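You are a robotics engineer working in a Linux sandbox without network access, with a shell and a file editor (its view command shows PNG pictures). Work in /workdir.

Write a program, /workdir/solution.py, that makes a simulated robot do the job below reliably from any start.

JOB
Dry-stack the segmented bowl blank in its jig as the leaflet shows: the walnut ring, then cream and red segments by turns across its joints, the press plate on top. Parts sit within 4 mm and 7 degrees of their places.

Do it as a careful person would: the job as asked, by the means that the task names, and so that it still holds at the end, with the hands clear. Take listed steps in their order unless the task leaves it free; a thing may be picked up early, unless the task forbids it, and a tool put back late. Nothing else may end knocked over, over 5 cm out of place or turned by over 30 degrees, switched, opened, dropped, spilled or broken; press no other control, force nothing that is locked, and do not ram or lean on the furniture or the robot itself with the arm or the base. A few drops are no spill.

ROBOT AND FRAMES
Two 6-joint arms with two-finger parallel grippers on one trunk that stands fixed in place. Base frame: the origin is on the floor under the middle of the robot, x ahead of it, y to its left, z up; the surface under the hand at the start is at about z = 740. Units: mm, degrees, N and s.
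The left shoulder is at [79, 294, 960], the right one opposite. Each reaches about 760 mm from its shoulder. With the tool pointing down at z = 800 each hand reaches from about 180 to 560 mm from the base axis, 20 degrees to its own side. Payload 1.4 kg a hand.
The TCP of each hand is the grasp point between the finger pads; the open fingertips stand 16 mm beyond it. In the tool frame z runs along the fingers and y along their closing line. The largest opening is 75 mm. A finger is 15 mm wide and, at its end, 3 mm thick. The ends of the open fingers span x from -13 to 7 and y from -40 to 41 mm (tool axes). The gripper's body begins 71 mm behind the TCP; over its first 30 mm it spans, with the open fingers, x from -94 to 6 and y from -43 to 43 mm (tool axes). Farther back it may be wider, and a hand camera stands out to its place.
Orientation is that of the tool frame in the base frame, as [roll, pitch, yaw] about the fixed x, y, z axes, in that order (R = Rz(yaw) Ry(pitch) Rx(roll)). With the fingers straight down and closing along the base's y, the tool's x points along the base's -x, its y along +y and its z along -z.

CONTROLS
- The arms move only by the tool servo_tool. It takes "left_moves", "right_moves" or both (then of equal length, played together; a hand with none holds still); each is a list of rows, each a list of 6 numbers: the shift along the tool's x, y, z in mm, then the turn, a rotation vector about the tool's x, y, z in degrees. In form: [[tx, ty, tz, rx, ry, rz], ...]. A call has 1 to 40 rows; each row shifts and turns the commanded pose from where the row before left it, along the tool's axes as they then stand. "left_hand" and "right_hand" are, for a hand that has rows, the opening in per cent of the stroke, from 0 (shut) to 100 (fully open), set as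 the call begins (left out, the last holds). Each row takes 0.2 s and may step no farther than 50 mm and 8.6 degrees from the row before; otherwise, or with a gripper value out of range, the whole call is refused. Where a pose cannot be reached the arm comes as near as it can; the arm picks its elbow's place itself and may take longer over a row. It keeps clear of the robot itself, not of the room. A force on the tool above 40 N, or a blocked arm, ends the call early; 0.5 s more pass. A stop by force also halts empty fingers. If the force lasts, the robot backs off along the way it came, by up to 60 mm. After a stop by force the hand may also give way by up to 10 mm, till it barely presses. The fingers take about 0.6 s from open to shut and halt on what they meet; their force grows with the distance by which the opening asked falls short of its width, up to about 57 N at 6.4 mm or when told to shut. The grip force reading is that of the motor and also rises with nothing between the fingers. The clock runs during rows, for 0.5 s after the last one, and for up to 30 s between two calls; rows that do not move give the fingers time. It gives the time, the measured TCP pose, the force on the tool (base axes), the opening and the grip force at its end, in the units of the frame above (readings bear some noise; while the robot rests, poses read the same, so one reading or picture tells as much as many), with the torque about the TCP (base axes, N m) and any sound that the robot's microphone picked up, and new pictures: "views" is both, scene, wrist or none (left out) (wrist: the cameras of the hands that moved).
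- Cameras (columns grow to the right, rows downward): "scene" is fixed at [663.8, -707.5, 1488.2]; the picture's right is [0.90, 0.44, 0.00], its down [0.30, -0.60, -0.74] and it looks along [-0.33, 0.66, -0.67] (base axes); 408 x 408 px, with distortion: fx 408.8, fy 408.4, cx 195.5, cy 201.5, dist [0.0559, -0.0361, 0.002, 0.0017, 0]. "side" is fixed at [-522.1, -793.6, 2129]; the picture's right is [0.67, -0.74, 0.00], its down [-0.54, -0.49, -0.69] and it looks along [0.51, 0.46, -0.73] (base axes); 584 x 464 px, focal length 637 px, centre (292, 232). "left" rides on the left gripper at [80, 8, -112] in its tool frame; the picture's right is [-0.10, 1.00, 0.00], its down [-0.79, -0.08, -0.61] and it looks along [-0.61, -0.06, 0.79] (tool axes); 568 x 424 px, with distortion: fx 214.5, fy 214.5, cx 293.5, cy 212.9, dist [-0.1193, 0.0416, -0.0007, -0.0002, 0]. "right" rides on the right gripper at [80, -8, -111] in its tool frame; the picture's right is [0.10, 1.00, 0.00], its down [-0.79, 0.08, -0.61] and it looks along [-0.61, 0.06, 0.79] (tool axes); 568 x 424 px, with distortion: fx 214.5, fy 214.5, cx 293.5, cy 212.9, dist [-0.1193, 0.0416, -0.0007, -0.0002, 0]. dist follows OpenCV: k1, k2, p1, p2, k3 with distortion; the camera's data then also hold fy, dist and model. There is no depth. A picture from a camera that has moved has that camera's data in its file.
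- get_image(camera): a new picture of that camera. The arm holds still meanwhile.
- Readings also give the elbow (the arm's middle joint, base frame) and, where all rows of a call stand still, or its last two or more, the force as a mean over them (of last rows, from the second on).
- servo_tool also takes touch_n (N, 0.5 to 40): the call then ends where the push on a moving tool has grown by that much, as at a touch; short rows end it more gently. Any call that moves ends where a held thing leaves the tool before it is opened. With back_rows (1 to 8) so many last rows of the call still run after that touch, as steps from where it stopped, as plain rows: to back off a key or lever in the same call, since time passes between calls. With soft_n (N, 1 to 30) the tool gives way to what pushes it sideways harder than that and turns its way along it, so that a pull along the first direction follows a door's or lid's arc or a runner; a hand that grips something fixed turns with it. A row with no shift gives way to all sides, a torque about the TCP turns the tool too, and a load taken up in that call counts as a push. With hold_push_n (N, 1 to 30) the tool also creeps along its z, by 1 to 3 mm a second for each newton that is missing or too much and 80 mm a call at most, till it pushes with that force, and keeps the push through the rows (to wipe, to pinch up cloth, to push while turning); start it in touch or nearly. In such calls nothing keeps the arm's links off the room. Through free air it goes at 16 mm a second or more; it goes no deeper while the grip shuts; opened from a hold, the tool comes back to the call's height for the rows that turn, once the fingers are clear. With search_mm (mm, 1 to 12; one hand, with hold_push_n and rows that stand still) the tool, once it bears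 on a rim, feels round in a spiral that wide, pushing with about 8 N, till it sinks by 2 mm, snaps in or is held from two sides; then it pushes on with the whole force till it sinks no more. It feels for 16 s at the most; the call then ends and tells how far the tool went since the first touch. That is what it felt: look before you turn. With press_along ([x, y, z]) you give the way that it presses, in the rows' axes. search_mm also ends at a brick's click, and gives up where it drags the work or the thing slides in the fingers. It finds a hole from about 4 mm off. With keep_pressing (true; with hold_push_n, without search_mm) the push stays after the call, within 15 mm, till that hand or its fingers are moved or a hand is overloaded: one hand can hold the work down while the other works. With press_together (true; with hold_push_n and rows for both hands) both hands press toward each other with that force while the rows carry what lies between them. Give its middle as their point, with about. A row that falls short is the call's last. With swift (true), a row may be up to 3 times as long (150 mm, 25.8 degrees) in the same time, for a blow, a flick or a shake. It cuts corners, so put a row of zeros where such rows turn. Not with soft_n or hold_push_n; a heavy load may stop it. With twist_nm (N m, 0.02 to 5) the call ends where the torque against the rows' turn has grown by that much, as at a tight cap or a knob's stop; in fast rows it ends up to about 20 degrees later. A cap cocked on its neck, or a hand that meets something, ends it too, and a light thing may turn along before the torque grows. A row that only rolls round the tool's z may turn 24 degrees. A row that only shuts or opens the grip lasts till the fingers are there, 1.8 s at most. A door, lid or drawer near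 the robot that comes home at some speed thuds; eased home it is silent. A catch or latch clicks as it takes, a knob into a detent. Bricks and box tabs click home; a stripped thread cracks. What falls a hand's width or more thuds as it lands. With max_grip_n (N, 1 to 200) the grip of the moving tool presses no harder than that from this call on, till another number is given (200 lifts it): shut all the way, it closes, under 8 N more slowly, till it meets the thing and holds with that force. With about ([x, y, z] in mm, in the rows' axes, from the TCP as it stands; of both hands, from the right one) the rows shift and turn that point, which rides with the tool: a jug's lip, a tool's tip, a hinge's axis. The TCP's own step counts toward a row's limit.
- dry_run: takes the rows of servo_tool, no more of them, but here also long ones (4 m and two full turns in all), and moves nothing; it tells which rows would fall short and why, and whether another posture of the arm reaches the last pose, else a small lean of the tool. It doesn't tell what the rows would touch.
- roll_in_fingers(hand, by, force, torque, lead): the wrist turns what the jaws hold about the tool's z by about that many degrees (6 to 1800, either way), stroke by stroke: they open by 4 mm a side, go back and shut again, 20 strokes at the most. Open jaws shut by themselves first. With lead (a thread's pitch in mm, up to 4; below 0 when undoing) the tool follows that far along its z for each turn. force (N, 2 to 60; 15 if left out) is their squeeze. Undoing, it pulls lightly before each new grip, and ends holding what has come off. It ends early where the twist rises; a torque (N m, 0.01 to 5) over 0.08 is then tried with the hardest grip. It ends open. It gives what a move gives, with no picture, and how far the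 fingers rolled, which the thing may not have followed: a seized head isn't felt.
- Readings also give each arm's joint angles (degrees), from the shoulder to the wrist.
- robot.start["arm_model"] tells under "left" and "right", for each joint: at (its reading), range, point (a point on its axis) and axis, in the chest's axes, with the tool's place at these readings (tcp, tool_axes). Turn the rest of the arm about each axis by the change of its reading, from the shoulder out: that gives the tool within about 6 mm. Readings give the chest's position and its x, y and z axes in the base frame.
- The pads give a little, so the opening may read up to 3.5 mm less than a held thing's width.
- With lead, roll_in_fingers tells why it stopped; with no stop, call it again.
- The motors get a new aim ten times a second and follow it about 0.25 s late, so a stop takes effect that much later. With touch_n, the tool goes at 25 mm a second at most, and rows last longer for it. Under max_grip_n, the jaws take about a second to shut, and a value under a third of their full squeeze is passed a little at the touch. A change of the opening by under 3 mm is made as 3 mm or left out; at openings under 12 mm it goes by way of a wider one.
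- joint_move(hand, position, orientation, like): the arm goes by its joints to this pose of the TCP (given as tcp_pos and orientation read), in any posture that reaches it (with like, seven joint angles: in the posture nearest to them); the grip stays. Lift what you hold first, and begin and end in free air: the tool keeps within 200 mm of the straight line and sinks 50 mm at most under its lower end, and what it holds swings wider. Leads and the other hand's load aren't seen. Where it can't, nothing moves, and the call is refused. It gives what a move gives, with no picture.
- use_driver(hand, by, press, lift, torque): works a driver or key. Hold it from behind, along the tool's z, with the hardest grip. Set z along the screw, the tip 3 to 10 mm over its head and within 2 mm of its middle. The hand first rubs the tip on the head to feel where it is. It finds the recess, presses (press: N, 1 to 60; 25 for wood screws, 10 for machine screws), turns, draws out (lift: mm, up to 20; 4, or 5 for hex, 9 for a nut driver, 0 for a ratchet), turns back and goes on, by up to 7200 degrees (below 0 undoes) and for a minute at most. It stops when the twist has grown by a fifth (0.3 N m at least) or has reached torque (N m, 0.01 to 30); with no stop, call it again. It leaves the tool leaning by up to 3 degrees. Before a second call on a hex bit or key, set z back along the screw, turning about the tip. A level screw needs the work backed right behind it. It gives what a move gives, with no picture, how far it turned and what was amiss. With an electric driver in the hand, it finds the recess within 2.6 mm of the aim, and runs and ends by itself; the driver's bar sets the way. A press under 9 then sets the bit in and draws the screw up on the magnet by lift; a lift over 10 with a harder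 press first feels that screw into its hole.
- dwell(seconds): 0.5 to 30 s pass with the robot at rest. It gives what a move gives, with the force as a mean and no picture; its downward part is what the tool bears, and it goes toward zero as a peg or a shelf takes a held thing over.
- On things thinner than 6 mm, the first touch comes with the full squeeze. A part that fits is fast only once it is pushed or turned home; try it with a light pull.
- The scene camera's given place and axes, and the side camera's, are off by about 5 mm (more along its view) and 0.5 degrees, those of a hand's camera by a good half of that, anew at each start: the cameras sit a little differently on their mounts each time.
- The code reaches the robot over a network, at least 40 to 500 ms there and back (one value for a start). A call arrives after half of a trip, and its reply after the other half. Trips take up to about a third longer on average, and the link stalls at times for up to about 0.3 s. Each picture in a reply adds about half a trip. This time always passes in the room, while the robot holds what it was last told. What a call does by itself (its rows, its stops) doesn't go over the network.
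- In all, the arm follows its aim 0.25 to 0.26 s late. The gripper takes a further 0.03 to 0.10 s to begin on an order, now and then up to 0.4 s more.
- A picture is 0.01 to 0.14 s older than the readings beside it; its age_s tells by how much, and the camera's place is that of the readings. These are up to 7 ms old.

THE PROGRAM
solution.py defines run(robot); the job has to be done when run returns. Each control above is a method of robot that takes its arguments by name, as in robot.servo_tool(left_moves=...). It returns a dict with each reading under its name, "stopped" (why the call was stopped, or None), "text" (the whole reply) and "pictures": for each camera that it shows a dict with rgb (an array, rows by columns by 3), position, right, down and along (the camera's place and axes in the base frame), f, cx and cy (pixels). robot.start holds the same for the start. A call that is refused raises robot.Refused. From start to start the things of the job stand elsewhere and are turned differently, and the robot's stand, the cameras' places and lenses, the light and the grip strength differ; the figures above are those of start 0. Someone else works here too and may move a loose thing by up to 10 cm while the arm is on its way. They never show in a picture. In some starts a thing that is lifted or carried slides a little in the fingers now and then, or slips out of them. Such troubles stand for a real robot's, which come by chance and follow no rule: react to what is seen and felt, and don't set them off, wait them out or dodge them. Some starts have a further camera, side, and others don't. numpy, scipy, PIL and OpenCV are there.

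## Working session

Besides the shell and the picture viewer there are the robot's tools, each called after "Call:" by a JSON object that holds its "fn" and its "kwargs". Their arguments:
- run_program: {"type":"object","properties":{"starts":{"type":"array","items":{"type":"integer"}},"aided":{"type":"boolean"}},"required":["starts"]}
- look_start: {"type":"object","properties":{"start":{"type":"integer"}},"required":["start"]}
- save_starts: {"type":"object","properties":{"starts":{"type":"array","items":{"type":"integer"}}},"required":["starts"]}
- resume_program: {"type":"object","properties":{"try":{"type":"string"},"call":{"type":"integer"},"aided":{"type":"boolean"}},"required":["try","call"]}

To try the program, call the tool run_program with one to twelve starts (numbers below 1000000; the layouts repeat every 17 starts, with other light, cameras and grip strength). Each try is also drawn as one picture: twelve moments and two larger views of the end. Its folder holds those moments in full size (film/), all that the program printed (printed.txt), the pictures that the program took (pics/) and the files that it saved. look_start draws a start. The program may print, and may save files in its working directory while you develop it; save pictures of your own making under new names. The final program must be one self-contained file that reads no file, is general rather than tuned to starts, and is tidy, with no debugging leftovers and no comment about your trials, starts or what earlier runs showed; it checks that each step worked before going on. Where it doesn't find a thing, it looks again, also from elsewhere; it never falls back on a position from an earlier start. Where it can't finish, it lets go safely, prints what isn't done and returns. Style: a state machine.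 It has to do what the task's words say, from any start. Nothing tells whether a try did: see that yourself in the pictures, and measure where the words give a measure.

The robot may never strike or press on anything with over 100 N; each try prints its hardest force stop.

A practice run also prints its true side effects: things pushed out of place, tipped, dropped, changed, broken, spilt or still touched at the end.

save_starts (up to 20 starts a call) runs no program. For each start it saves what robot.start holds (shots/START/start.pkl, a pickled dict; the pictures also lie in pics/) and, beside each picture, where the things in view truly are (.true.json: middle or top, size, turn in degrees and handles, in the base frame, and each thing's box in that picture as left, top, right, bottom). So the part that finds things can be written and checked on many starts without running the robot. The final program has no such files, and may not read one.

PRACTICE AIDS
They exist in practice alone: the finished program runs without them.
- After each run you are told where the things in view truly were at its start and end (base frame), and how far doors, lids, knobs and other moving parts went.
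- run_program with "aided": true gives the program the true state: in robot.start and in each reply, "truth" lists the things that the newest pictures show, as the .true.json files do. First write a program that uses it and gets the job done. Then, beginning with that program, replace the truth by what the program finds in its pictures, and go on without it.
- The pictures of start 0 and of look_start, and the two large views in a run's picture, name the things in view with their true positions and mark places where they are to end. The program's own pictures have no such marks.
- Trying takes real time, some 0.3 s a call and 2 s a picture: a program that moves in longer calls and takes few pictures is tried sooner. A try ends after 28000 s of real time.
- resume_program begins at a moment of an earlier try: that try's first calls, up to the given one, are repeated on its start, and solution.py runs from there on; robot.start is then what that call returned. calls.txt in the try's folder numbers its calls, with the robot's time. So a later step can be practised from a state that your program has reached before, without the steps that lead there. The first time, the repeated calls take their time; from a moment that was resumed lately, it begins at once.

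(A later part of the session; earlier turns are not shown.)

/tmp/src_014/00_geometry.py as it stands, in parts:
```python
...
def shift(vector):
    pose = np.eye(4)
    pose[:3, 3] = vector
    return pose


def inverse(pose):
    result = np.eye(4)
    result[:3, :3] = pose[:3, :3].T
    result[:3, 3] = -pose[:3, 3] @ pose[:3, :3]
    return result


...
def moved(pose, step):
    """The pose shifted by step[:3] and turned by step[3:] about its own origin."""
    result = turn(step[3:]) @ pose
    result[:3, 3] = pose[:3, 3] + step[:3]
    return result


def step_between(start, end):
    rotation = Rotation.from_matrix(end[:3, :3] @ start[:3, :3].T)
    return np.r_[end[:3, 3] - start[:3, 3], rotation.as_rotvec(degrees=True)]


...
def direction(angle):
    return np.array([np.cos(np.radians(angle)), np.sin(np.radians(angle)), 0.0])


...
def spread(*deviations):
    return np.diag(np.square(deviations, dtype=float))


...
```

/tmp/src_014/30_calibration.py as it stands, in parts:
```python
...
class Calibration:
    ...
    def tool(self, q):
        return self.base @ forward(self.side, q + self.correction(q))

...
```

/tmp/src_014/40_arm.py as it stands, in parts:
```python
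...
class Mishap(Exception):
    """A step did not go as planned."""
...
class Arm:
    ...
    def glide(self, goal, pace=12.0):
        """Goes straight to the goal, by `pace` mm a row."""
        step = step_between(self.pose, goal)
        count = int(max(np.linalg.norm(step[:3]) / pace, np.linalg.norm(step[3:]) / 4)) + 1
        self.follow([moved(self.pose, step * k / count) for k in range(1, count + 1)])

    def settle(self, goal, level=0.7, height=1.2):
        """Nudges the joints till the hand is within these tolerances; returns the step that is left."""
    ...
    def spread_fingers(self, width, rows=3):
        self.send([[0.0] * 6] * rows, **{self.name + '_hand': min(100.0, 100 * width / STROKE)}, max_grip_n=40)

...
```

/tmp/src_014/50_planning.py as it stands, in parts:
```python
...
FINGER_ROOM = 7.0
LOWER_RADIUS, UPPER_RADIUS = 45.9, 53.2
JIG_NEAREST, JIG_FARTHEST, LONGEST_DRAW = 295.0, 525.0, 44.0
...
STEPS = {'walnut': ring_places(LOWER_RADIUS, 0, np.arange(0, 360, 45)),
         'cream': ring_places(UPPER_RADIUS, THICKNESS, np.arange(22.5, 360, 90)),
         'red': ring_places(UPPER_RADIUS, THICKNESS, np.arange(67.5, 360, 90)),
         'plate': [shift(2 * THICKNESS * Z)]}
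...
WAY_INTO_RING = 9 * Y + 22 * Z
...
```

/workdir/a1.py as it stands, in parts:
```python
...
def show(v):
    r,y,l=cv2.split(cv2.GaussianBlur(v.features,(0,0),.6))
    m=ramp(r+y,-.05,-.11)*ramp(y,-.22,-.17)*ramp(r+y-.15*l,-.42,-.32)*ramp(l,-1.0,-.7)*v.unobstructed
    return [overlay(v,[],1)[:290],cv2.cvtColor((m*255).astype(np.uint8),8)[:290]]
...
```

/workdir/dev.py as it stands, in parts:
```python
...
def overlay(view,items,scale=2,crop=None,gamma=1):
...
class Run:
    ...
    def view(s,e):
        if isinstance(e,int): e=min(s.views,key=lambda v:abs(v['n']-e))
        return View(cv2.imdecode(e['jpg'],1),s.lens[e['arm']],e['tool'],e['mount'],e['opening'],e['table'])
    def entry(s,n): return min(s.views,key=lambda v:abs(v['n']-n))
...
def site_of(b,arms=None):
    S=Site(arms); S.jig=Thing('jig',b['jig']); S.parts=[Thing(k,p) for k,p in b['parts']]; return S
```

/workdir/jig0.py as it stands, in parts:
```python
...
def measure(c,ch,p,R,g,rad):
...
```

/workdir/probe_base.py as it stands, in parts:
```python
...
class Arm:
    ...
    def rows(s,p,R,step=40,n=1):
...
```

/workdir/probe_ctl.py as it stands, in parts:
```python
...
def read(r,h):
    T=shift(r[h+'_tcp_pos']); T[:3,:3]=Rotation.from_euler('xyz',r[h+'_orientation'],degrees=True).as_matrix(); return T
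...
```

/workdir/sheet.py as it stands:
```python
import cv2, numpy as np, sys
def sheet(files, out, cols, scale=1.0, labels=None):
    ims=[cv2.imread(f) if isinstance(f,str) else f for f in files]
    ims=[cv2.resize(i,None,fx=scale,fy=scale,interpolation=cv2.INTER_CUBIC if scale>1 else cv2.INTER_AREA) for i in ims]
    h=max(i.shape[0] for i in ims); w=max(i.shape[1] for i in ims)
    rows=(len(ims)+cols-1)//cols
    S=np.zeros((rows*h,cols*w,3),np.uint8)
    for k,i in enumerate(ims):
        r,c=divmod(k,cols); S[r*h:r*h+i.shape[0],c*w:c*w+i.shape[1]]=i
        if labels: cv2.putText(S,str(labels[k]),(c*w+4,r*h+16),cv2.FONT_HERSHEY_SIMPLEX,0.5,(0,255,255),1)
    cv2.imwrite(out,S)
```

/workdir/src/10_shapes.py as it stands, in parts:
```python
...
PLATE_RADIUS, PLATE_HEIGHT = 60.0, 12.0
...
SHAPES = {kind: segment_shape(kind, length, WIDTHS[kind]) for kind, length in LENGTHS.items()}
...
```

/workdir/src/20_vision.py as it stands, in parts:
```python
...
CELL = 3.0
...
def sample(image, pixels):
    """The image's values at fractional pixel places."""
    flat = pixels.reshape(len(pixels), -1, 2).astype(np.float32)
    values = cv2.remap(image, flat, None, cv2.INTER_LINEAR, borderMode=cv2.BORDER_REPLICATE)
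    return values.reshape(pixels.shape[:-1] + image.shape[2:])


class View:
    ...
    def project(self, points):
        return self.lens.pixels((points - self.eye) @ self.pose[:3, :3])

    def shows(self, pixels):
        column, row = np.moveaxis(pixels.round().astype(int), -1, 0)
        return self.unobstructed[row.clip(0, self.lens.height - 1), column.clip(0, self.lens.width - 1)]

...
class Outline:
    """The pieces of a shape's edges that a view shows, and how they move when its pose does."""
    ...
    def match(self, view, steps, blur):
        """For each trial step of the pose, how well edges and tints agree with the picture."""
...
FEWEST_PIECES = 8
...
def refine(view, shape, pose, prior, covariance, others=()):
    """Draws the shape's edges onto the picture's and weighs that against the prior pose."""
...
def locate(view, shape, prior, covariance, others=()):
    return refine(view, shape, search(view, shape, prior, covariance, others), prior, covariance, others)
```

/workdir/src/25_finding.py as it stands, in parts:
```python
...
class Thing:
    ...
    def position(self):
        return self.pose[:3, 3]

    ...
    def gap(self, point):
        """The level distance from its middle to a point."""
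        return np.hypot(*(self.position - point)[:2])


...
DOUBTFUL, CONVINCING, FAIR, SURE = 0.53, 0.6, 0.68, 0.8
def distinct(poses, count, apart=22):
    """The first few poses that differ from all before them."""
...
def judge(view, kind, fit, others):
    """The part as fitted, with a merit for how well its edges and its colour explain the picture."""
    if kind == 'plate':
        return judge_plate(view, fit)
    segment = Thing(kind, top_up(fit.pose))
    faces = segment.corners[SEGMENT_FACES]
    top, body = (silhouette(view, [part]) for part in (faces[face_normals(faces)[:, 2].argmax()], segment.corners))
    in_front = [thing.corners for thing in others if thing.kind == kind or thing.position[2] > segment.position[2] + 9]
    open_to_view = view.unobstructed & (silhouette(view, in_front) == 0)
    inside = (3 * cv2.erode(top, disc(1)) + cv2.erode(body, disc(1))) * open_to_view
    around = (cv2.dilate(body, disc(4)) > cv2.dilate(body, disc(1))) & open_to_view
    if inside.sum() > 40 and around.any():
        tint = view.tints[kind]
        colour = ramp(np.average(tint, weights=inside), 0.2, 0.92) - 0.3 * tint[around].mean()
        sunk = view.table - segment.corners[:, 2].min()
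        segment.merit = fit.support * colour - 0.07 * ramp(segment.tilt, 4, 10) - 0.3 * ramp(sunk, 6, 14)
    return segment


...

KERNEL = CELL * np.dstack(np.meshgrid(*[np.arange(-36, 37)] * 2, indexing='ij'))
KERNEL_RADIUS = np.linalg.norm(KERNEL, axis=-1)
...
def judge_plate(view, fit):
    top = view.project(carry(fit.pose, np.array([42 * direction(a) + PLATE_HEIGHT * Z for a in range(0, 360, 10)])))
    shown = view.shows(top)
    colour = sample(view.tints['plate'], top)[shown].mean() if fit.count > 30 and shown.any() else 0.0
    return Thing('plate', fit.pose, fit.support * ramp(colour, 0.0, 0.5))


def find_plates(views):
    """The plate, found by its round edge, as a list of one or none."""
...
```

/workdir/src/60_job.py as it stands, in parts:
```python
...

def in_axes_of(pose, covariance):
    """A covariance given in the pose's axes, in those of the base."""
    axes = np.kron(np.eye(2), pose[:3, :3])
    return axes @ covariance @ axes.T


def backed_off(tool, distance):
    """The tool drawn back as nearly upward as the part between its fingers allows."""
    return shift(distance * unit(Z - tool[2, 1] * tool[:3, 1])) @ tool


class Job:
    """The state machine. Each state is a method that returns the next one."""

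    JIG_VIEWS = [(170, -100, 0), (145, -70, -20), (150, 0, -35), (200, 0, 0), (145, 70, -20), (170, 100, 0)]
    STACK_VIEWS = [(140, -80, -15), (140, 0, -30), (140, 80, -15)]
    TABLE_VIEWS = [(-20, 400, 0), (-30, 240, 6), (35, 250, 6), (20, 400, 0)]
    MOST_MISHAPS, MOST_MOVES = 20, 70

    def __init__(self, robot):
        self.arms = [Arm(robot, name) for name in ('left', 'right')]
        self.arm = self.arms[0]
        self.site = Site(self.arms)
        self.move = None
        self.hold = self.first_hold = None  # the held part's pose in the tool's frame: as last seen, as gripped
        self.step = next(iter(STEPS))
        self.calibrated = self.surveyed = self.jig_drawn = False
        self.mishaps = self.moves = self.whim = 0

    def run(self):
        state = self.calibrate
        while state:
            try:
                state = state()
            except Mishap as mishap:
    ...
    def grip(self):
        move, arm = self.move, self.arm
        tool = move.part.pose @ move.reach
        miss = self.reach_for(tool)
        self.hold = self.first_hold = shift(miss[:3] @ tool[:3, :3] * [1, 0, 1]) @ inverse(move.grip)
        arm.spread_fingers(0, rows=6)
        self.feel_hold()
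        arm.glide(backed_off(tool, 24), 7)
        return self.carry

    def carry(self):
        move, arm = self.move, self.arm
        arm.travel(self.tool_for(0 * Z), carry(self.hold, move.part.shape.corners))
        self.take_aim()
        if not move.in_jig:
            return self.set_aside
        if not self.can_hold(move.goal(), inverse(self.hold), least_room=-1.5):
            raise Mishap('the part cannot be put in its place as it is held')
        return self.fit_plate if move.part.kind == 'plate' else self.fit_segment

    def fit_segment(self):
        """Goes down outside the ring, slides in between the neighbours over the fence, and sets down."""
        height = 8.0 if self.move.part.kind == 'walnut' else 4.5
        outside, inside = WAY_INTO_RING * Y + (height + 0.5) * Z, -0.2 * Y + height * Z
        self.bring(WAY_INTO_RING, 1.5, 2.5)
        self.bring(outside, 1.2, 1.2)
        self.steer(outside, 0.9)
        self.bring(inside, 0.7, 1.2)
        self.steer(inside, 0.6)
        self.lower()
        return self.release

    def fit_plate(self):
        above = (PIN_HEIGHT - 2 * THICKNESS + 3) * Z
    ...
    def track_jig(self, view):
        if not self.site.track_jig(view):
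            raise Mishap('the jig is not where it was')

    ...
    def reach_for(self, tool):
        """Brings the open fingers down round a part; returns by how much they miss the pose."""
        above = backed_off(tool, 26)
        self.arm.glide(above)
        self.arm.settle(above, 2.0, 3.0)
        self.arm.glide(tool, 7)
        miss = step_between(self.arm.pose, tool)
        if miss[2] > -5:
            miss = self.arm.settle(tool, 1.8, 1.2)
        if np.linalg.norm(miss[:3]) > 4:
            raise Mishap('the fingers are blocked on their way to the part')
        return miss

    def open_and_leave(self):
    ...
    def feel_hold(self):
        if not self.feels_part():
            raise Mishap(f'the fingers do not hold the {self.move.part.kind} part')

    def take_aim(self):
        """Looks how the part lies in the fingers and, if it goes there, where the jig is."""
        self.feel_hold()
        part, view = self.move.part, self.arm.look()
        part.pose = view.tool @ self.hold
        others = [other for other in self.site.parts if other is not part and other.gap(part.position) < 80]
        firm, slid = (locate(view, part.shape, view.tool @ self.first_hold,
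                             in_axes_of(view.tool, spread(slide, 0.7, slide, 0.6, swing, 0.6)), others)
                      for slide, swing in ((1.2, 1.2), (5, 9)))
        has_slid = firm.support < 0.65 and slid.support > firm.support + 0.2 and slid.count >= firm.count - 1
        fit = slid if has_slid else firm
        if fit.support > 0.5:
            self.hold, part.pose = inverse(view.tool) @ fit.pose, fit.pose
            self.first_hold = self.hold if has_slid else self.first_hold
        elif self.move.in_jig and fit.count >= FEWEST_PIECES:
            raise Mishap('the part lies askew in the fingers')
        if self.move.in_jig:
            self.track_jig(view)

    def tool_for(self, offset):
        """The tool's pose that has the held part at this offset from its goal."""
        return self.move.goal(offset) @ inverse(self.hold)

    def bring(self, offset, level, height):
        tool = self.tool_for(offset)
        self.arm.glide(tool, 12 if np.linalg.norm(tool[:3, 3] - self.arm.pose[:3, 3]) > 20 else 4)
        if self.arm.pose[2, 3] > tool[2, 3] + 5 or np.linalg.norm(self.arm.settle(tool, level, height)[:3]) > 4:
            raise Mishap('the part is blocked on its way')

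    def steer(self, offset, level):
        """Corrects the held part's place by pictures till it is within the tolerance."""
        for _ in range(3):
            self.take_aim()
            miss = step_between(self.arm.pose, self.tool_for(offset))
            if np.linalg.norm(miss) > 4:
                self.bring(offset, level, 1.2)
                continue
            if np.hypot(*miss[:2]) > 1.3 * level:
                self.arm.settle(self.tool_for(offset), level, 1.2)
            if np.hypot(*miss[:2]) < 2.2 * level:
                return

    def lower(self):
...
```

View /workdir/v/show.png

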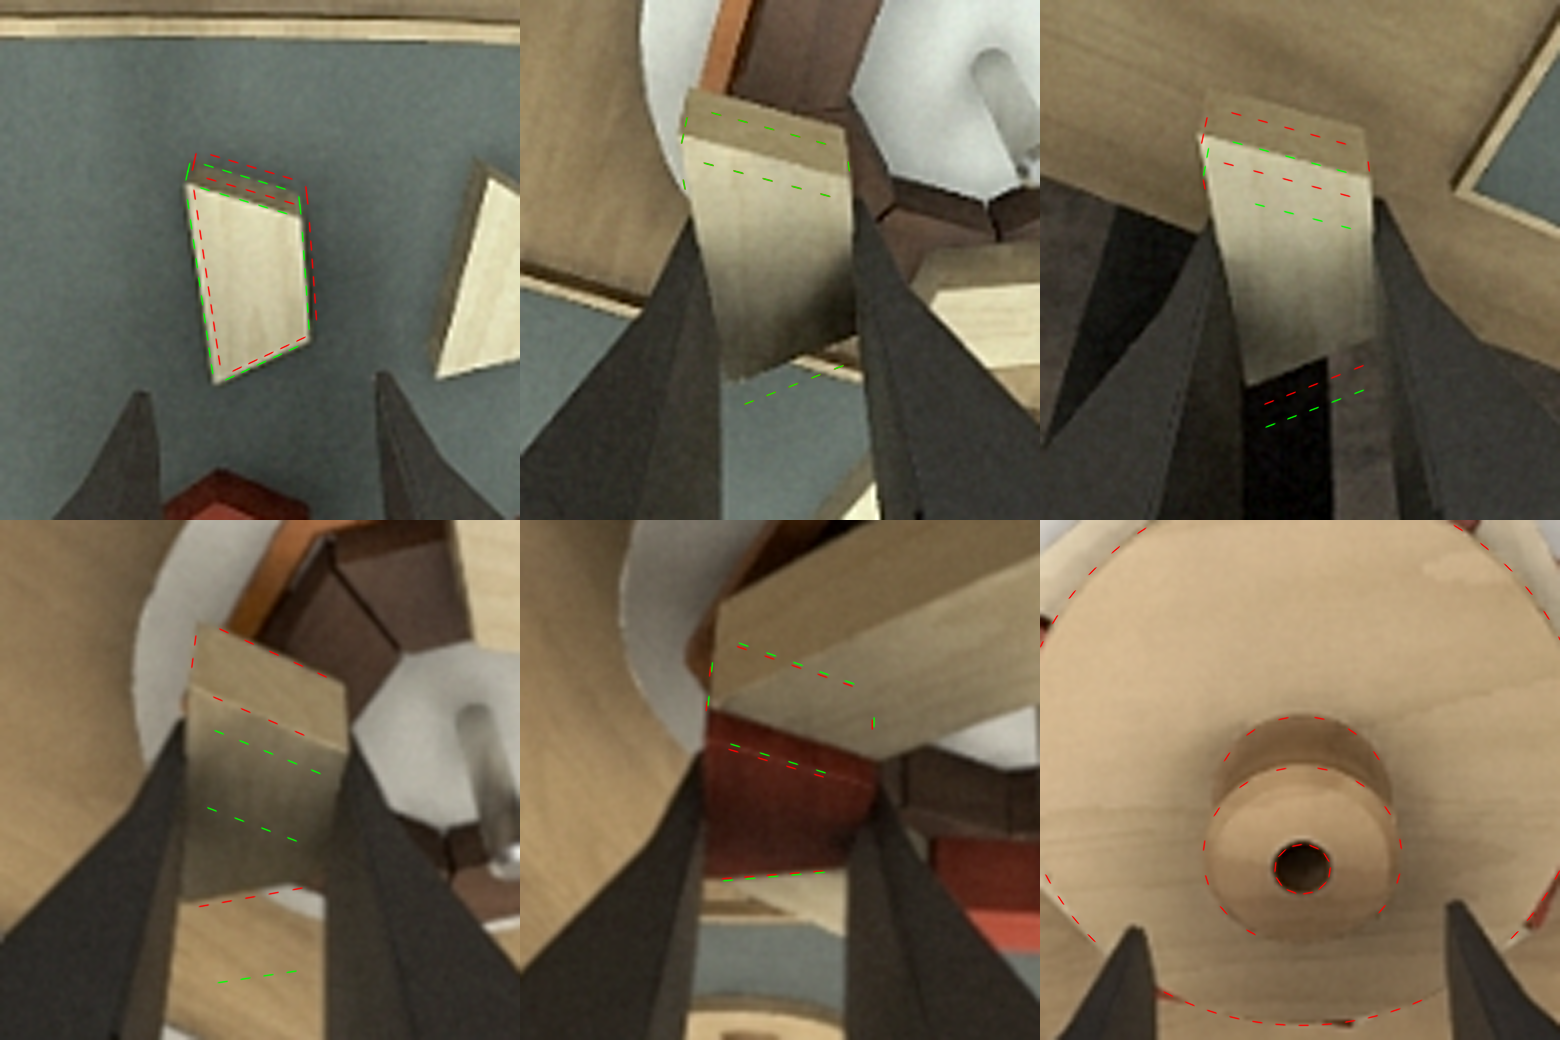

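```bash
cd /workdir; python - <<'EOF'
p='src/25_finding.py'; s=open(p).read()
s=s.replace("""KERNEL = CELL *""","""def in_axes_of(pose, covariance):
    \"\"\"A covariance given in the pose's axes, in those of the base.\"\"\"
    axes = np.kron(np.eye(2), pose[:3, :3])
    return axes @ covariance @ axes.T


SLIDES = np.array([[x, 0, z, 0, swing, 0] for x in range(-12, 13) for z in range(-6, 11) for swing in range(-6, 7, 3)])


def find_in_fingers(view, kind, hold, others):
    \"\"\"The fit of a held part: as it was gripped or, if that explains the picture poorly, slid and swung.\"\"\"
    shape, gripped = SHAPES[kind], view.tool @ hold
    doubt = in_axes_of(view.tool, spread(1.2, 0.7, 1.2, 0.6, 1.2, 0.6))
    firm = locate(view, shape, gripped, doubt, others)
    if firm.support > 0.85 or firm.count < FEWEST_PIECES:
        return firm, False

    def oddness(pose):
        return np.linalg.norm(step_between(gripped, pose) / [6, 6, 6, 12, 12, 12])

    seeds, steps = [], SLIDES @ np.kron(np.eye(2), view.tool[:3, :3].T)
    for swing in (0, -15, 15):
        pose = moved(gripped, np.r_[0, 0, 0, swing * view.tool[:3, 1]])
        outline = Outline(view, shape, pose, others)
        if outline.count >= FEWEST_PIECES:
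            score = outline.match(view, steps, 0.8) - 0.03 * np.linalg.norm(SLIDES[:, :3], axis=1) / 6
            seeds += distinct((moved(pose, steps[best]) for best in np.argsort(-score)[:60]), 5, 5)
    fits = [refine(view, shape, seed, seed, 4 * doubt, others) for seed in seeds]
    slid = max(fits, key=lambda fit: fit.support * min(fit.count / firm.count, 1) - 0.05 * oddness(fit.pose))
    has_slid = slid.support * min(slid.count / firm.count, 1) > firm.support + 0.15 + 0.05 * oddness(slid.pose)
    return (slid, True) if has_slid else (firm, False)


KERNEL = CELL *""")
open(p,'w').write(s)
p='src/60_job.py'; s=open(p).read()
a=s.index("def in_axes_of("); b=s.index("def backed_off(")
s=s[:a]+s[b:]
open(p,'w').write(s)
EOF
cat > chk9.py <<'EOF'
from dev import *
# in-hand fits under simulated slips; usage: slip_mm swing_deg runs
rng=np.random.default_rng(0); a,b=float(sys.argv[1]),float(sys.argv[2]); rows=[]
for name in sys.argv[3:]:
    R=Run(name)
    for x in R.log:
        if x['type']!='take_aim' or x['after']['hold'] is None: continue
        e=R.entry(x['n']); B=e['before']
        if e['n']!=x['n'] or (name,x['n']) in(('015_start11',318),('015_start11',320)): continue
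        S=site_of(B); p=S.parts[B['part']]; v=R.view(e); hold=x['after']['hold']; p.pose=v.tool@hold
        others=[o for o in S.parts if o is not p and o.gap(p.position)<80]
        d=rng.uniform(-1,1,3)*[a,a*.7,b]; wrong=moved(hold,np.array([d[0],0,d[1],0,d[2],0])); t0=time.time()
        f,sl=find_in_fingers(v,p.kind,wrong,others); m=step_between(hold,inverse(v.tool)@f.pose)
        rows.append((list(STEPS).index(p.kind),e['state']=='carry',f.support,f.count,sl,*m[[0,2,4]],time.time()-t0,x['n'],int(name.split('start')[1])))
A=np.array(rows,float)
for k in range(4):
  for c in(1,0):
    B=A[(A[:,0]==k)&(A[:,1]==c)]
    if not len(B): continue
    bad=(np.hypot(B[:,5],B[:,6])>3.5)|(np.abs(B[:,7])>5); low=B[:,2]<=.5
    print(list(STEPS)[k],'carry' if c else 'steer',len(B),'sup',np.percentile(B[:,2],[0,10,50]),'n',np.percentile(B[:,3],[0,50]),'slid',int(B[:,4].sum()),'low',low.sum(),'wrong',(bad&~low).sum(),'rms',np.sqrt((B[~bad][:,5:8]**2).mean(0)),'t',B[:,8].mean().round(2),[f'{int(r[-1])}:{int(r[-2])}' for r in B[bad&~low][:4]])
EOF
python chk9.py 0 0 015_start0 015_start11 015_start12 > /tmp/a.txt 2>&1 & python chk9.py 7 12 015_start0 015_start11 015_start12 > /tmp/b.txt 2>&1; wait; cat /tmp/a.txt /tmp/b.txt
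```

```text
walnut carry 25 sup [0.87 0.89 0.99] n [15. 16.] slid 0 low 0 wrong 0 rms [0.16 0.25 0.11] t 0.03 []
walnut steer 55 sup [0.   0.92 0.99] n [ 7. 14.] slid 0 low 1 wrong 0 rms [0.25 0.35 0.11] t 0.03 []
cream carry 22 sup [0.72 0.91 0.98] n [16. 18.] slid 0 low 0 wrong 0 rms [0.12 0.19 0.15] t 0.04 []
cream steer 40 sup [0.9  0.94 0.98] n [10. 18.] slid 0 low 0 wrong 0 rms [0.14 0.22 0.14] t 0.04 []
red carry 26 sup [0.93 0.96 0.98] n [16. 18.] slid 0 low 0 wrong 0 rms [0.14 0.21 0.14] t 0.04 []
red steer 41 sup [0.85 0.97 1.  ] n [10. 12.] slid 0 low 0 wrong 0 rms [0.19 0.22 0.26] t 0.04 []
plate carry 3 sup [0.87 0.88 0.93] n [63. 70.] slid 0 low 0 wrong 0 rms [0.01 0.01 0.01] t 0.06 []
plate steer 4 sup [0.82 0.85 0.92] n [63.  70.5] slid 0 low 0 wrong 0 rms [0.01 0.01 0.01] t 0.12 []
walnut carry 25 sup [0.71 0.77 0.94] n [14. 16.] slid 8 low 0 wrong 7 rms [0.51 0.83 0.81] t 0.1 ['0:64', '0:125', '11:89', '11:119']
walnut steer 55 sup [0.73 0.81 0.97] n [ 8. 14.] slid 18 low 0 wrong 21 rms [0.61 0.87 0.93] t 0.09 ['0:104', '0:108', '0:163', '0:172']
cream carry 22 sup [0.87 0.87 0.98] n [11.  18.5] slid 14 low 0 wrong 3 rms [0.65 0.57 1.24] t 0.12 ['0:481', '11:363', '12:423']
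cream steer 40 sup [0.52 0.86 0.98] n [12. 18.] slid 21 low 0 wrong 8 rms [0.56 0.81 0.81] t 0.11 ['0:369', '0:452', '0:1053', '0:1082']
red carry 26 sup [0.74 0.78 0.97] n [16. 19.] slid 5 low 0 wrong 5 rms [0.68 1.08 1.31] t 0.08 ['0:625', '0:868', '0:938', '0:1165']
red steer 41 sup [0.   0.74 0.97] n [ 5. 13.] slid 12 low 3 wrong 18 rms [1.12 1.38 1.78] t 0.09 ['0:603', '0:629', '0:631', '0:658']
plate carry 3 sup [0.87 0.89 0.94] n [63. 70.] slid 3 low 0 wrong 0 rms [0.01 0.01 0.02] t 0.28 []
plate steer 4 sup [0.83 0.85 0.92] n [63.  70.5] slid 1 low 0 wrong 0 rms [0.04 0.08 0.15] t 0.17 []
```

```bash
cd /workdir; cat >> chk9.py <<'EOF'
bad=(np.hypot(A[:,5],A[:,6])>3.5)|(np.abs(A[:,7])>5)
for r in A[bad][::3]: print(r[[0,1,2,3,4,5,6,7]].round(2))
EOF
python chk9.py 7 12 015_start0 015_start11 | tail -18
```

```text
[  0.     1.     0.77  17.     0.     1.03  -0.62 -11.05]
[  0.     1.     0.77  16.     0.     0.05   0.79 -11.39]
[ 0.    0.    0.91 11.    0.    3.74 -4.8   2.34]
[ 0.    0.    0.85 13.    1.    6.21 -5.82 -8.82]
[ 1.    1.    0.94 20.    1.   -1.62  3.14 -3.14]
[ 2.    1.    0.78 21.    0.   -1.85  4.12 -9.06]
[ 2.    0.    0.72 14.    0.    2.95 -5.35  8.1 ]
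[ 2.    0.    0.77 18.    0.    8.01  5.32  6.37]
[ 2.    1.    0.75 16.    0.    2.36 -4.18  5.38]
[ 1.    0.    0.99 16.    0.   -0.32  1.55 -7.35]
[ 2.    0.    0.    5.    0.   -4.44  4.54  7.22]
[ 0.    0.    0.87 10.    0.    3.26 -3.62  4.15]
[ 0.    0.    0.84 13.    0.   -0.54  1.2  -8.83]
[ 0.    0.    0.78 16.    0.   -3.35  3.91 -4.22]
[ 0.    0.    0.89 12.    0.    2.82 -3.86  1.85]
[  1.     0.     0.79  17.     1.   -13.22   6.85  14.42]
[ 2.    0.    1.   10.    0.    3.7  -5.43  3.86]
[ 2.    1.    1.   20.    0.   -1.74  4.46  2.77]
```

```bash
cd /workdir; sed -i 's/if firm.support > 0.85 or firm.count/if firm.support > 0.92 or firm.count/; s/> firm.support + 0.15 + 0.05 \* oddness(slid.pose)/> firm.support + 0.07 + 0.04 * oddness(slid.pose)/' src/25_finding.py; sed -i '$d' chk9.py; python chk9.py 1.8 1.8 015_start0 015_start11 015_start12 014_start1 > /tmp/a.txt 2>&1 & python chk9.py 7 12 015_start0 015_start11 015_start12 > /tmp/b.txt 2>&1; wait; cat /tmp/a.txt /tmp/b.txt | grep -v plate
```

```text
walnut carry 51 sup [0.87 0.9  0.99] n [12. 15.] slid 6 low 0 wrong 6 rms [0.37 0.53 0.35] t 0.06 ['1:516', '1:535', '1:540', '1:649']
walnut steer 101 sup [0.79 0.89 0.98] n [ 8. 12.] slid 4 low 0 wrong 2 rms [0.5  0.66 0.55] t 0.05 ['1:657', '1:744']
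cream carry 22 sup [0.87 0.91 0.97] n [16. 18.] slid 1 low 0 wrong 0 rms [0.47 0.34 0.96] t 0.05 []
cream steer 40 sup [0.92 0.94 0.98] n [10. 18.] slid 1 low 0 wrong 0 rms [0.24 0.34 0.31] t 0.04 []
red carry 26 sup [0.91 0.94 0.98] n [16.  18.5] slid 0 low 0 wrong 0 rms [0.18 0.29 0.22] t 0.04 []
red steer 41 sup [0.84 0.96 1.  ] n [10. 12.] slid 0 low 0 wrong 0 rms [0.65 0.67 0.85] t 0.04 []
walnut carry 25 sup [0.88 0.9  0.98] n [15. 16.] slid 15 low 0 wrong 1 rms [0.59 0.93 0.74] t 0.11 ['0:64']
walnut steer 55 sup [0.8  0.88 0.98] n [ 8. 14.] slid 25 low 0 wrong 16 rms [0.55 0.78 0.56] t 0.1 ['0:104', '0:108', '0:163', '0:172']
cream carry 22 sup [0.87 0.87 0.98] n [11.  18.5] slid 14 low 0 wrong 3 rms [0.65 0.57 1.24] t 0.13 ['0:481', '11:363', '12:423']
cream steer 40 sup [0.53 0.87 0.98] n [12. 18.] slid 24 low 0 wrong 7 rms [0.55 0.81 0.7 ] t 0.11 ['0:452', '0:1053', '0:1082', '0:1091']
red carry 26 sup [0.74 0.89 0.98] n [17. 19.] slid 8 low 0 wrong 3 rms [0.59 1.03 1.31] t 0.09 ['0:625', '0:1165', '11:748']
red steer 41 sup [0.   0.74 0.98] n [ 5. 13.] slid 15 low 3 wrong 17 rms [0.98 1.25 1.55] t 0.09 ['0:603', '0:629', '0:631', '0:658']
```

```bash
cd /workdir; python - <<'EOF'
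p='src/60_job.py'; s=open(p).read()
s=s.replace("""        miss = self.reach_for(tool)
        self.hold = self.first_hold = shift(miss[:3] @ tool[:3, :3] * [1, 0, 1]) @ inverse(move.grip)
        arm.spread_fingers(0, rows=6)
        self.feel_hold()
""","""        self.reach_for(tool)
        arm.spread_fingers(0, rows=6)
        miss = (tool[:3, 3] - arm.pose[:3, 3]) @ tool[:3, :3]
        self.hold = self.first_hold = shift(miss * [1, 0, 1]) @ inverse(move.grip)
        self.feel_hold()
""")
s=s.replace('''        """Brings the open fingers down round a part; returns by how much they miss the pose."""''','''        """Brings the open fingers down round a part."""''')
s=s.replace("""            raise Mishap('the fingers are blocked on their way to the part')
        return miss
""","""            raise Mishap('the fingers are blocked on their way to the part')
""")
a=s.index("        firm, slid = (locate("); b=s.index("        if fit.support > 0.5:")
s=s[:a]+"        fit, has_slid = find_in_fingers(view, part.kind, self.first_hold, others)\n"+s[b:]
s=s.replace("        if fit.support > 0.5:","        if fit.support > 0.65:")
a=s.index("        height = 8.0 if"); b=s.index("        return self.release\n\n    def fit_plate")
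s=s[:a]+"""        above = (8.0 if self.move.part.kind == 'walnut' else 4.5) * Z
        self.bring(WAY_INTO_RING, 1.5, 2.5)
        self.bring(WAY_INTO_RING * Y + above, 1.2, 1.2)
        self.steer(WAY_INTO_RING * Y + above, 0.9)
        self.bring(3 * Y + above, 0.9, 1.2)
        self.arm.settle(self.tool_for(above), 0.7, 1.2)
        self.steer(above, 0.6)
        self.lower()
"""+s[b:]
a=s.index("    def bring(self"); b=s.index("    def steer(self")
s=s[:a]+'''    def bring(self, offset, level, height):
        tool = self.tool_for(offset)
        way = tool[:3, 3] - self.arm.pose[:3, 3]
        self.arm.glide(tool, 12 if np.linalg.norm(way) > 20 else 4)
        held_up = self.arm.pose[2, 3] > tool[2, 3] + 6 and way[2] < -6
        if held_up or np.linalg.norm(self.arm.settle(tool, level, height)[:3]) > 4:
            raise Mishap('the part is blocked on its way')

'''+s[b:]
open(p,'w').write(s)
p='src/50_planning.py'; s=open(p).read()
s=s.replace("LOWER_RADIUS, UPPER_RADIUS = 45.9, 53.2","LOWER_RADIUS, UPPER_RADIUS = 45.9, 53.5")
open(p,'w').write(s)
EOF
cat > chk6.py <<'EOF'
from dev import *
# replays single-view inspects from the logged beliefs
for name in sys.argv[1:]:
    R=Run(name); V=[e for e in R.views if e['state'] in('inspect','verify') and np.hypot(*(e['tool'][:2,3]-e['before']['jig'][:2,3]))<60 and e['n']>280]
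    doubts=0; M={k:[] for k in STEPS}
    for e in V:
        v=R.view(e); S=site_of(e['before'])
        if not S.track_jig(v): print('nojig',e['n']); continue
        F=[S.measure([v],p,False) for p in S.parts if S.shows(v,p)]
        for f in F: M[f.kind].append(f.merit)
        bad=[f"{f.kind[0]}{f.merit:.2f}" for f in F if f.merit<=FAIR]
        if bad: doubts+=1; print(e['n'],*bad,end=' | ')
    print('\n',name,doubts,'of',len(V),{k:np.percentile(m,[0,10,50]) for k,m in M.items() if m})
EOF
python chk6.py 015_start0 > /tmp/a.txt & python chk6.py 015_start11 015_start12 > /tmp/b.txt; wait; cat /tmp/a.txt /tmp/b.txt
```

```text
339 w0.61 | 411 w0.65 | 1253 p0.18 | 
 015_start0 3 of 47 {'walnut': array([0.61, 0.83, 0.91]), 'cream': array([0.71, 0.82, 0.91]), 'red': array([0.81, 0.87, 0.94]), 'plate': array([0.18, 0.35, 0.82])}
299 w0.63 | 304 w0.61 | 391 w0.67 | 435 c0.54 | 550 c0.63 | 661 c0.58 | 916 p0.16 | 
 015_start11 7 of 45 {'walnut': array([0.61, 0.72, 0.88]), 'cream': array([0.54, 0.77, 0.91]), 'red': array([0.81, 0.85, 0.95]), 'plate': array([0.16, 0.33, 0.8 ])}
290 w0.61 | 488 c0.66 | 623 c0.09 c0.32 c0.20 r0.05 r0.11 r0.24 | 690 p0.46 | 
 015_start12 4 of 35 {'walnut': array([0.61, 0.82, 0.92]), 'cream': array([0.09, 0.77, 0.91]), 'red': array([0.05, 0.8 , 0.94]), 'plate': array([0.46, 0.5 , 0.64])}
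```

```bash
cd /workdir; cat > chk10.py <<'EOF'
from dev import *
ims=[]
for name in('015_start0','015_start11','015_start12'):
    R=Run(name)
    for e in R.views[-4:]:
        v=R.view(e); S=site_of(e['before'])
        if np.hypot(*(e['tool'][:2,3]-S.jig.position[:2]))>60: continue
        S.track_jig(v); p=next(p for p in S.parts if p.kind=='plate'); O=S.others(p); f=locate(v,p.shape,p.pose,spread(4,4,2.5,1.5,1.5,.1),O)
        top = v.project(carry(f.pose, np.array([42 * direction(a) + PLATE_HEIGHT * Z for a in range(0, 360, 10)])))
        print(name,e['n'],round(f.support,2),f.count,sample(v.tints['plate'],top)[v.shows(top)].mean().round(2),step_between(np.eye(4),inverse(S.jig.pose)@f.pose).round(1)[:5],[ (q.kind[0],Outline(v,q.shape,q.pose,S.others(q)).count,round(S.measure([v],q,False).merit,1)) for q in S.parts if q.kind in('cream','red') and Outline(v,q.shape,q.pose,S.others(q)).count>11])
        if name!='015_start12' and e['state']=='verify': ims.append(overlay(v,[(p.shape,f.pose,(0,255,0),O)],3,(v.project(p.position[None])[0],95),0.9))
rows=[np.hstack(ims[i:i+3]+[np.zeros_like(ims[0])]*(3-len(ims[i:i+3]))) for i in range(0,len(ims),3)]
cv2.imwrite('v/show.png',np.vstack(rows))
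EOF
python chk10.py
```

```text
015_start0 1253 0.74 91 0.12 [ 0.1 -0.3 35.3 -0.1 -0.2] [('c', 15, np.float64(0.3)), ('r', 23, np.float64(0.3)), ('c', 17, np.float64(0.3)), ('r', 13, np.float64(0.2))]
015_start0 1257 0.9 89 0.55 [ 0.2 -0.3 35.2 -0.   0.1] [('c', 28, np.float64(0.6)), ('r', 26, np.float64(0.2)), ('c', 15, np.float64(0.0)), ('r', 15, np.float64(0.2))]
015_start11 914 0.94 88 0.38 [ 0.7 -0.3 34.8  0.1 -0.1] [('c', 15, np.float64(0.4)), ('c', 28, np.float64(0.4)), ('r', 14, np.float64(0.1)), ('r', 26, np.float64(0.1))]
015_start11 916 0.89 89 0.09 [ 0.5 -0.3 35.4 -0.1 -0.3] [('c', 28, np.float64(0.3)), ('c', 23, np.float64(0.2)), ('r', 26, np.float64(0.5)), ('r', 12, np.float64(0.0))]
015_start11 920 0.88 87 0.61 [ 0.5 -0.2 35.3 -0.   0.2] [('c', 13, np.float64(0.7)), ('c', 26, np.float64(0.5)), ('r', 16, np.float64(0.3)), ('r', 28, np.float64(0.2))]
015_start12 690 0.91 90 0.25 [ 0.   0.4 35.2  0.1 -0. ] [('c', 14, np.float64(0.2)), ('c', 15, np.float64(0.3)), ('r', 13, np.float64(0.0))]
```

View /workdir/v/show.png

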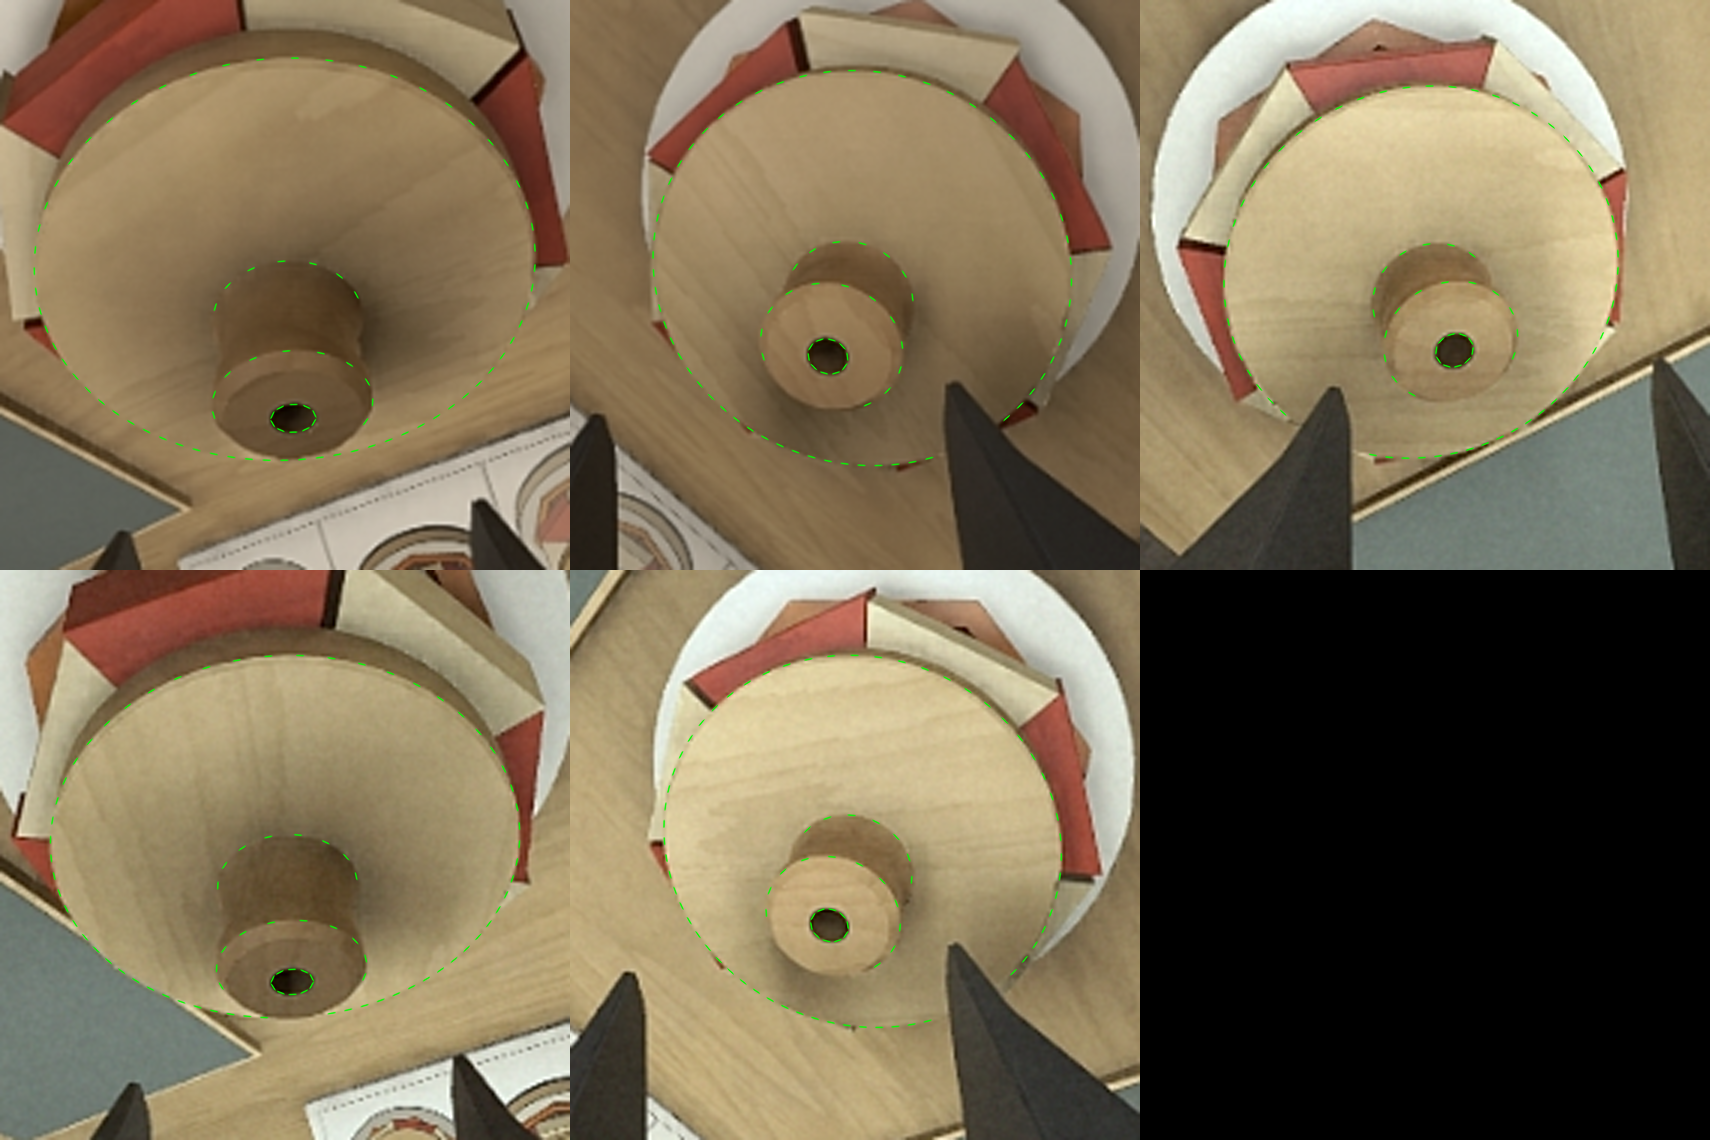

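```bash
cd /workdir; python - <<'EOF'
p='src/25_finding.py'; s=open(p).read()
s=s.replace("""    in_front = [thing.corners for thing in others if thing.kind == kind or thing.position[2] > segment.position[2] + 9]
""","""    in_front = [thing.corners for thing in others if thing.kind == kind or thing.position[2] > segment.position[2] + 6]
""")
s=s.replace("""    colour = sample(view.tints['plate'], top)[shown].mean() if fit.count > 30 and shown.any() else 0.0
""","""    wood = np.maximum(view.tints['plate'], view.tints['table'])
    colour = sample(wood, top)[shown].mean() if fit.count > 30 and shown.any() else 0.0
""")
open(p,'w').write(s)
EOF
sed -i 's/round(S.measure(\[v\],q,False).merit,1))/float(round(S.measure([v],q,False).merit,2)),float(np.hypot(*(S.measure([v],q,False).position-q.position)[:2]).round(1)))/; s/sample(v.tints\[.plate.\],top)\[v.shows(top)\].mean().round(2)/judge_plate(v,f).merit.round(2)/' chk10.py; python chk10.py; python - <<'EOF'
from dev import *
for name in('014_start0','014_start1','014_start12','014_start15','015_start11'):
    R=Run(name); V=[R.view(e) for e in R.views if e['state']=='survey' and e['n']<56]; out=[]
    for v in V:
        p=find_plates([v]); out.append(f'{p[0].position.round()[:2]}{p[0].merit:.2f}' if p else '-')
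    print(name,*out)
EOF
```

```text
015_start0 1253 0.74 91 0.74 [ 0.1 -0.3 35.3 -0.1 -0.2] [('c', 15, 0.82, 0.8), ('r', 23, 0.98, 0.5), ('c', 17, 0.96, 0.1), ('r', 13, 0.9, 0.2)]
015_start0 1257 0.9 89 0.9 [ 0.2 -0.3 35.2 -0.   0.1] [('c', 28, 1.0, 0.6), ('r', 26, 0.96, 0.7), ('c', 15, 0.87, 0.2), ('r', 15, 0.91, 0.2)]
015_start11 914 0.94 88 0.94 [ 0.7 -0.3 34.8  0.1 -0.1] [('c', 15, 0.95, 0.4), ('c', 28, 0.96, 0.3), ('r', 14, 0.94, 0.2), ('r', 26, 0.86, 0.4)]
015_start11 916 0.89 89 0.89 [ 0.5 -0.3 35.4 -0.1 -0.3] [('c', 28, 0.85, 0.5), ('c', 23, 0.87, 0.1), ('r', 26, 0.99, 0.3), ('r', 12, 0.73, 0.2)]
015_start11 920 0.88 87 0.88 [ 0.5 -0.2 35.3 -0.   0.2] [('c', 13, 0.85, 0.7), ('c', 26, 1.0, 0.3), ('r', 16, 0.98, 0.1), ('r', 28, 0.97, 0.6)]
015_start12 690 0.91 90 0.91 [ 0.   0.4 35.2  0.1 -0. ] [('c', 14, 1.0, 0.3), ('c', 15, 0.84, 0.0), ('r', 13, 0.73, 0.4)]
014_start0 - [556. 446.]0.99 - - - - [556. 445.]1.00 [556. 446.]1.00 - [556. 443.]1.00
014_start1 - [485. 458.]0.98 [480. 450.]0.96 - - - [483. 458.]0.99 [484. 457.]0.99 [480. 457.]0.98 [484. 456.]0.95
014_start12 - [413. 452.]0.99 [412. 451.]0.98 - - - [413. 452.]1.00 [413. 451.]0.99 [411. 451.]0.99 [414. 450.]0.94
014_start15 - [446. 522.]0.98 [444. 520.]0.99 - - - - - - [449. 521.]0.96
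015_start11 - [540. 501.]0.99 [537. 495.]0.95 - - - [538. 502.]0.99 [538. 502.]0.99 - [538. 502.]0.99
```

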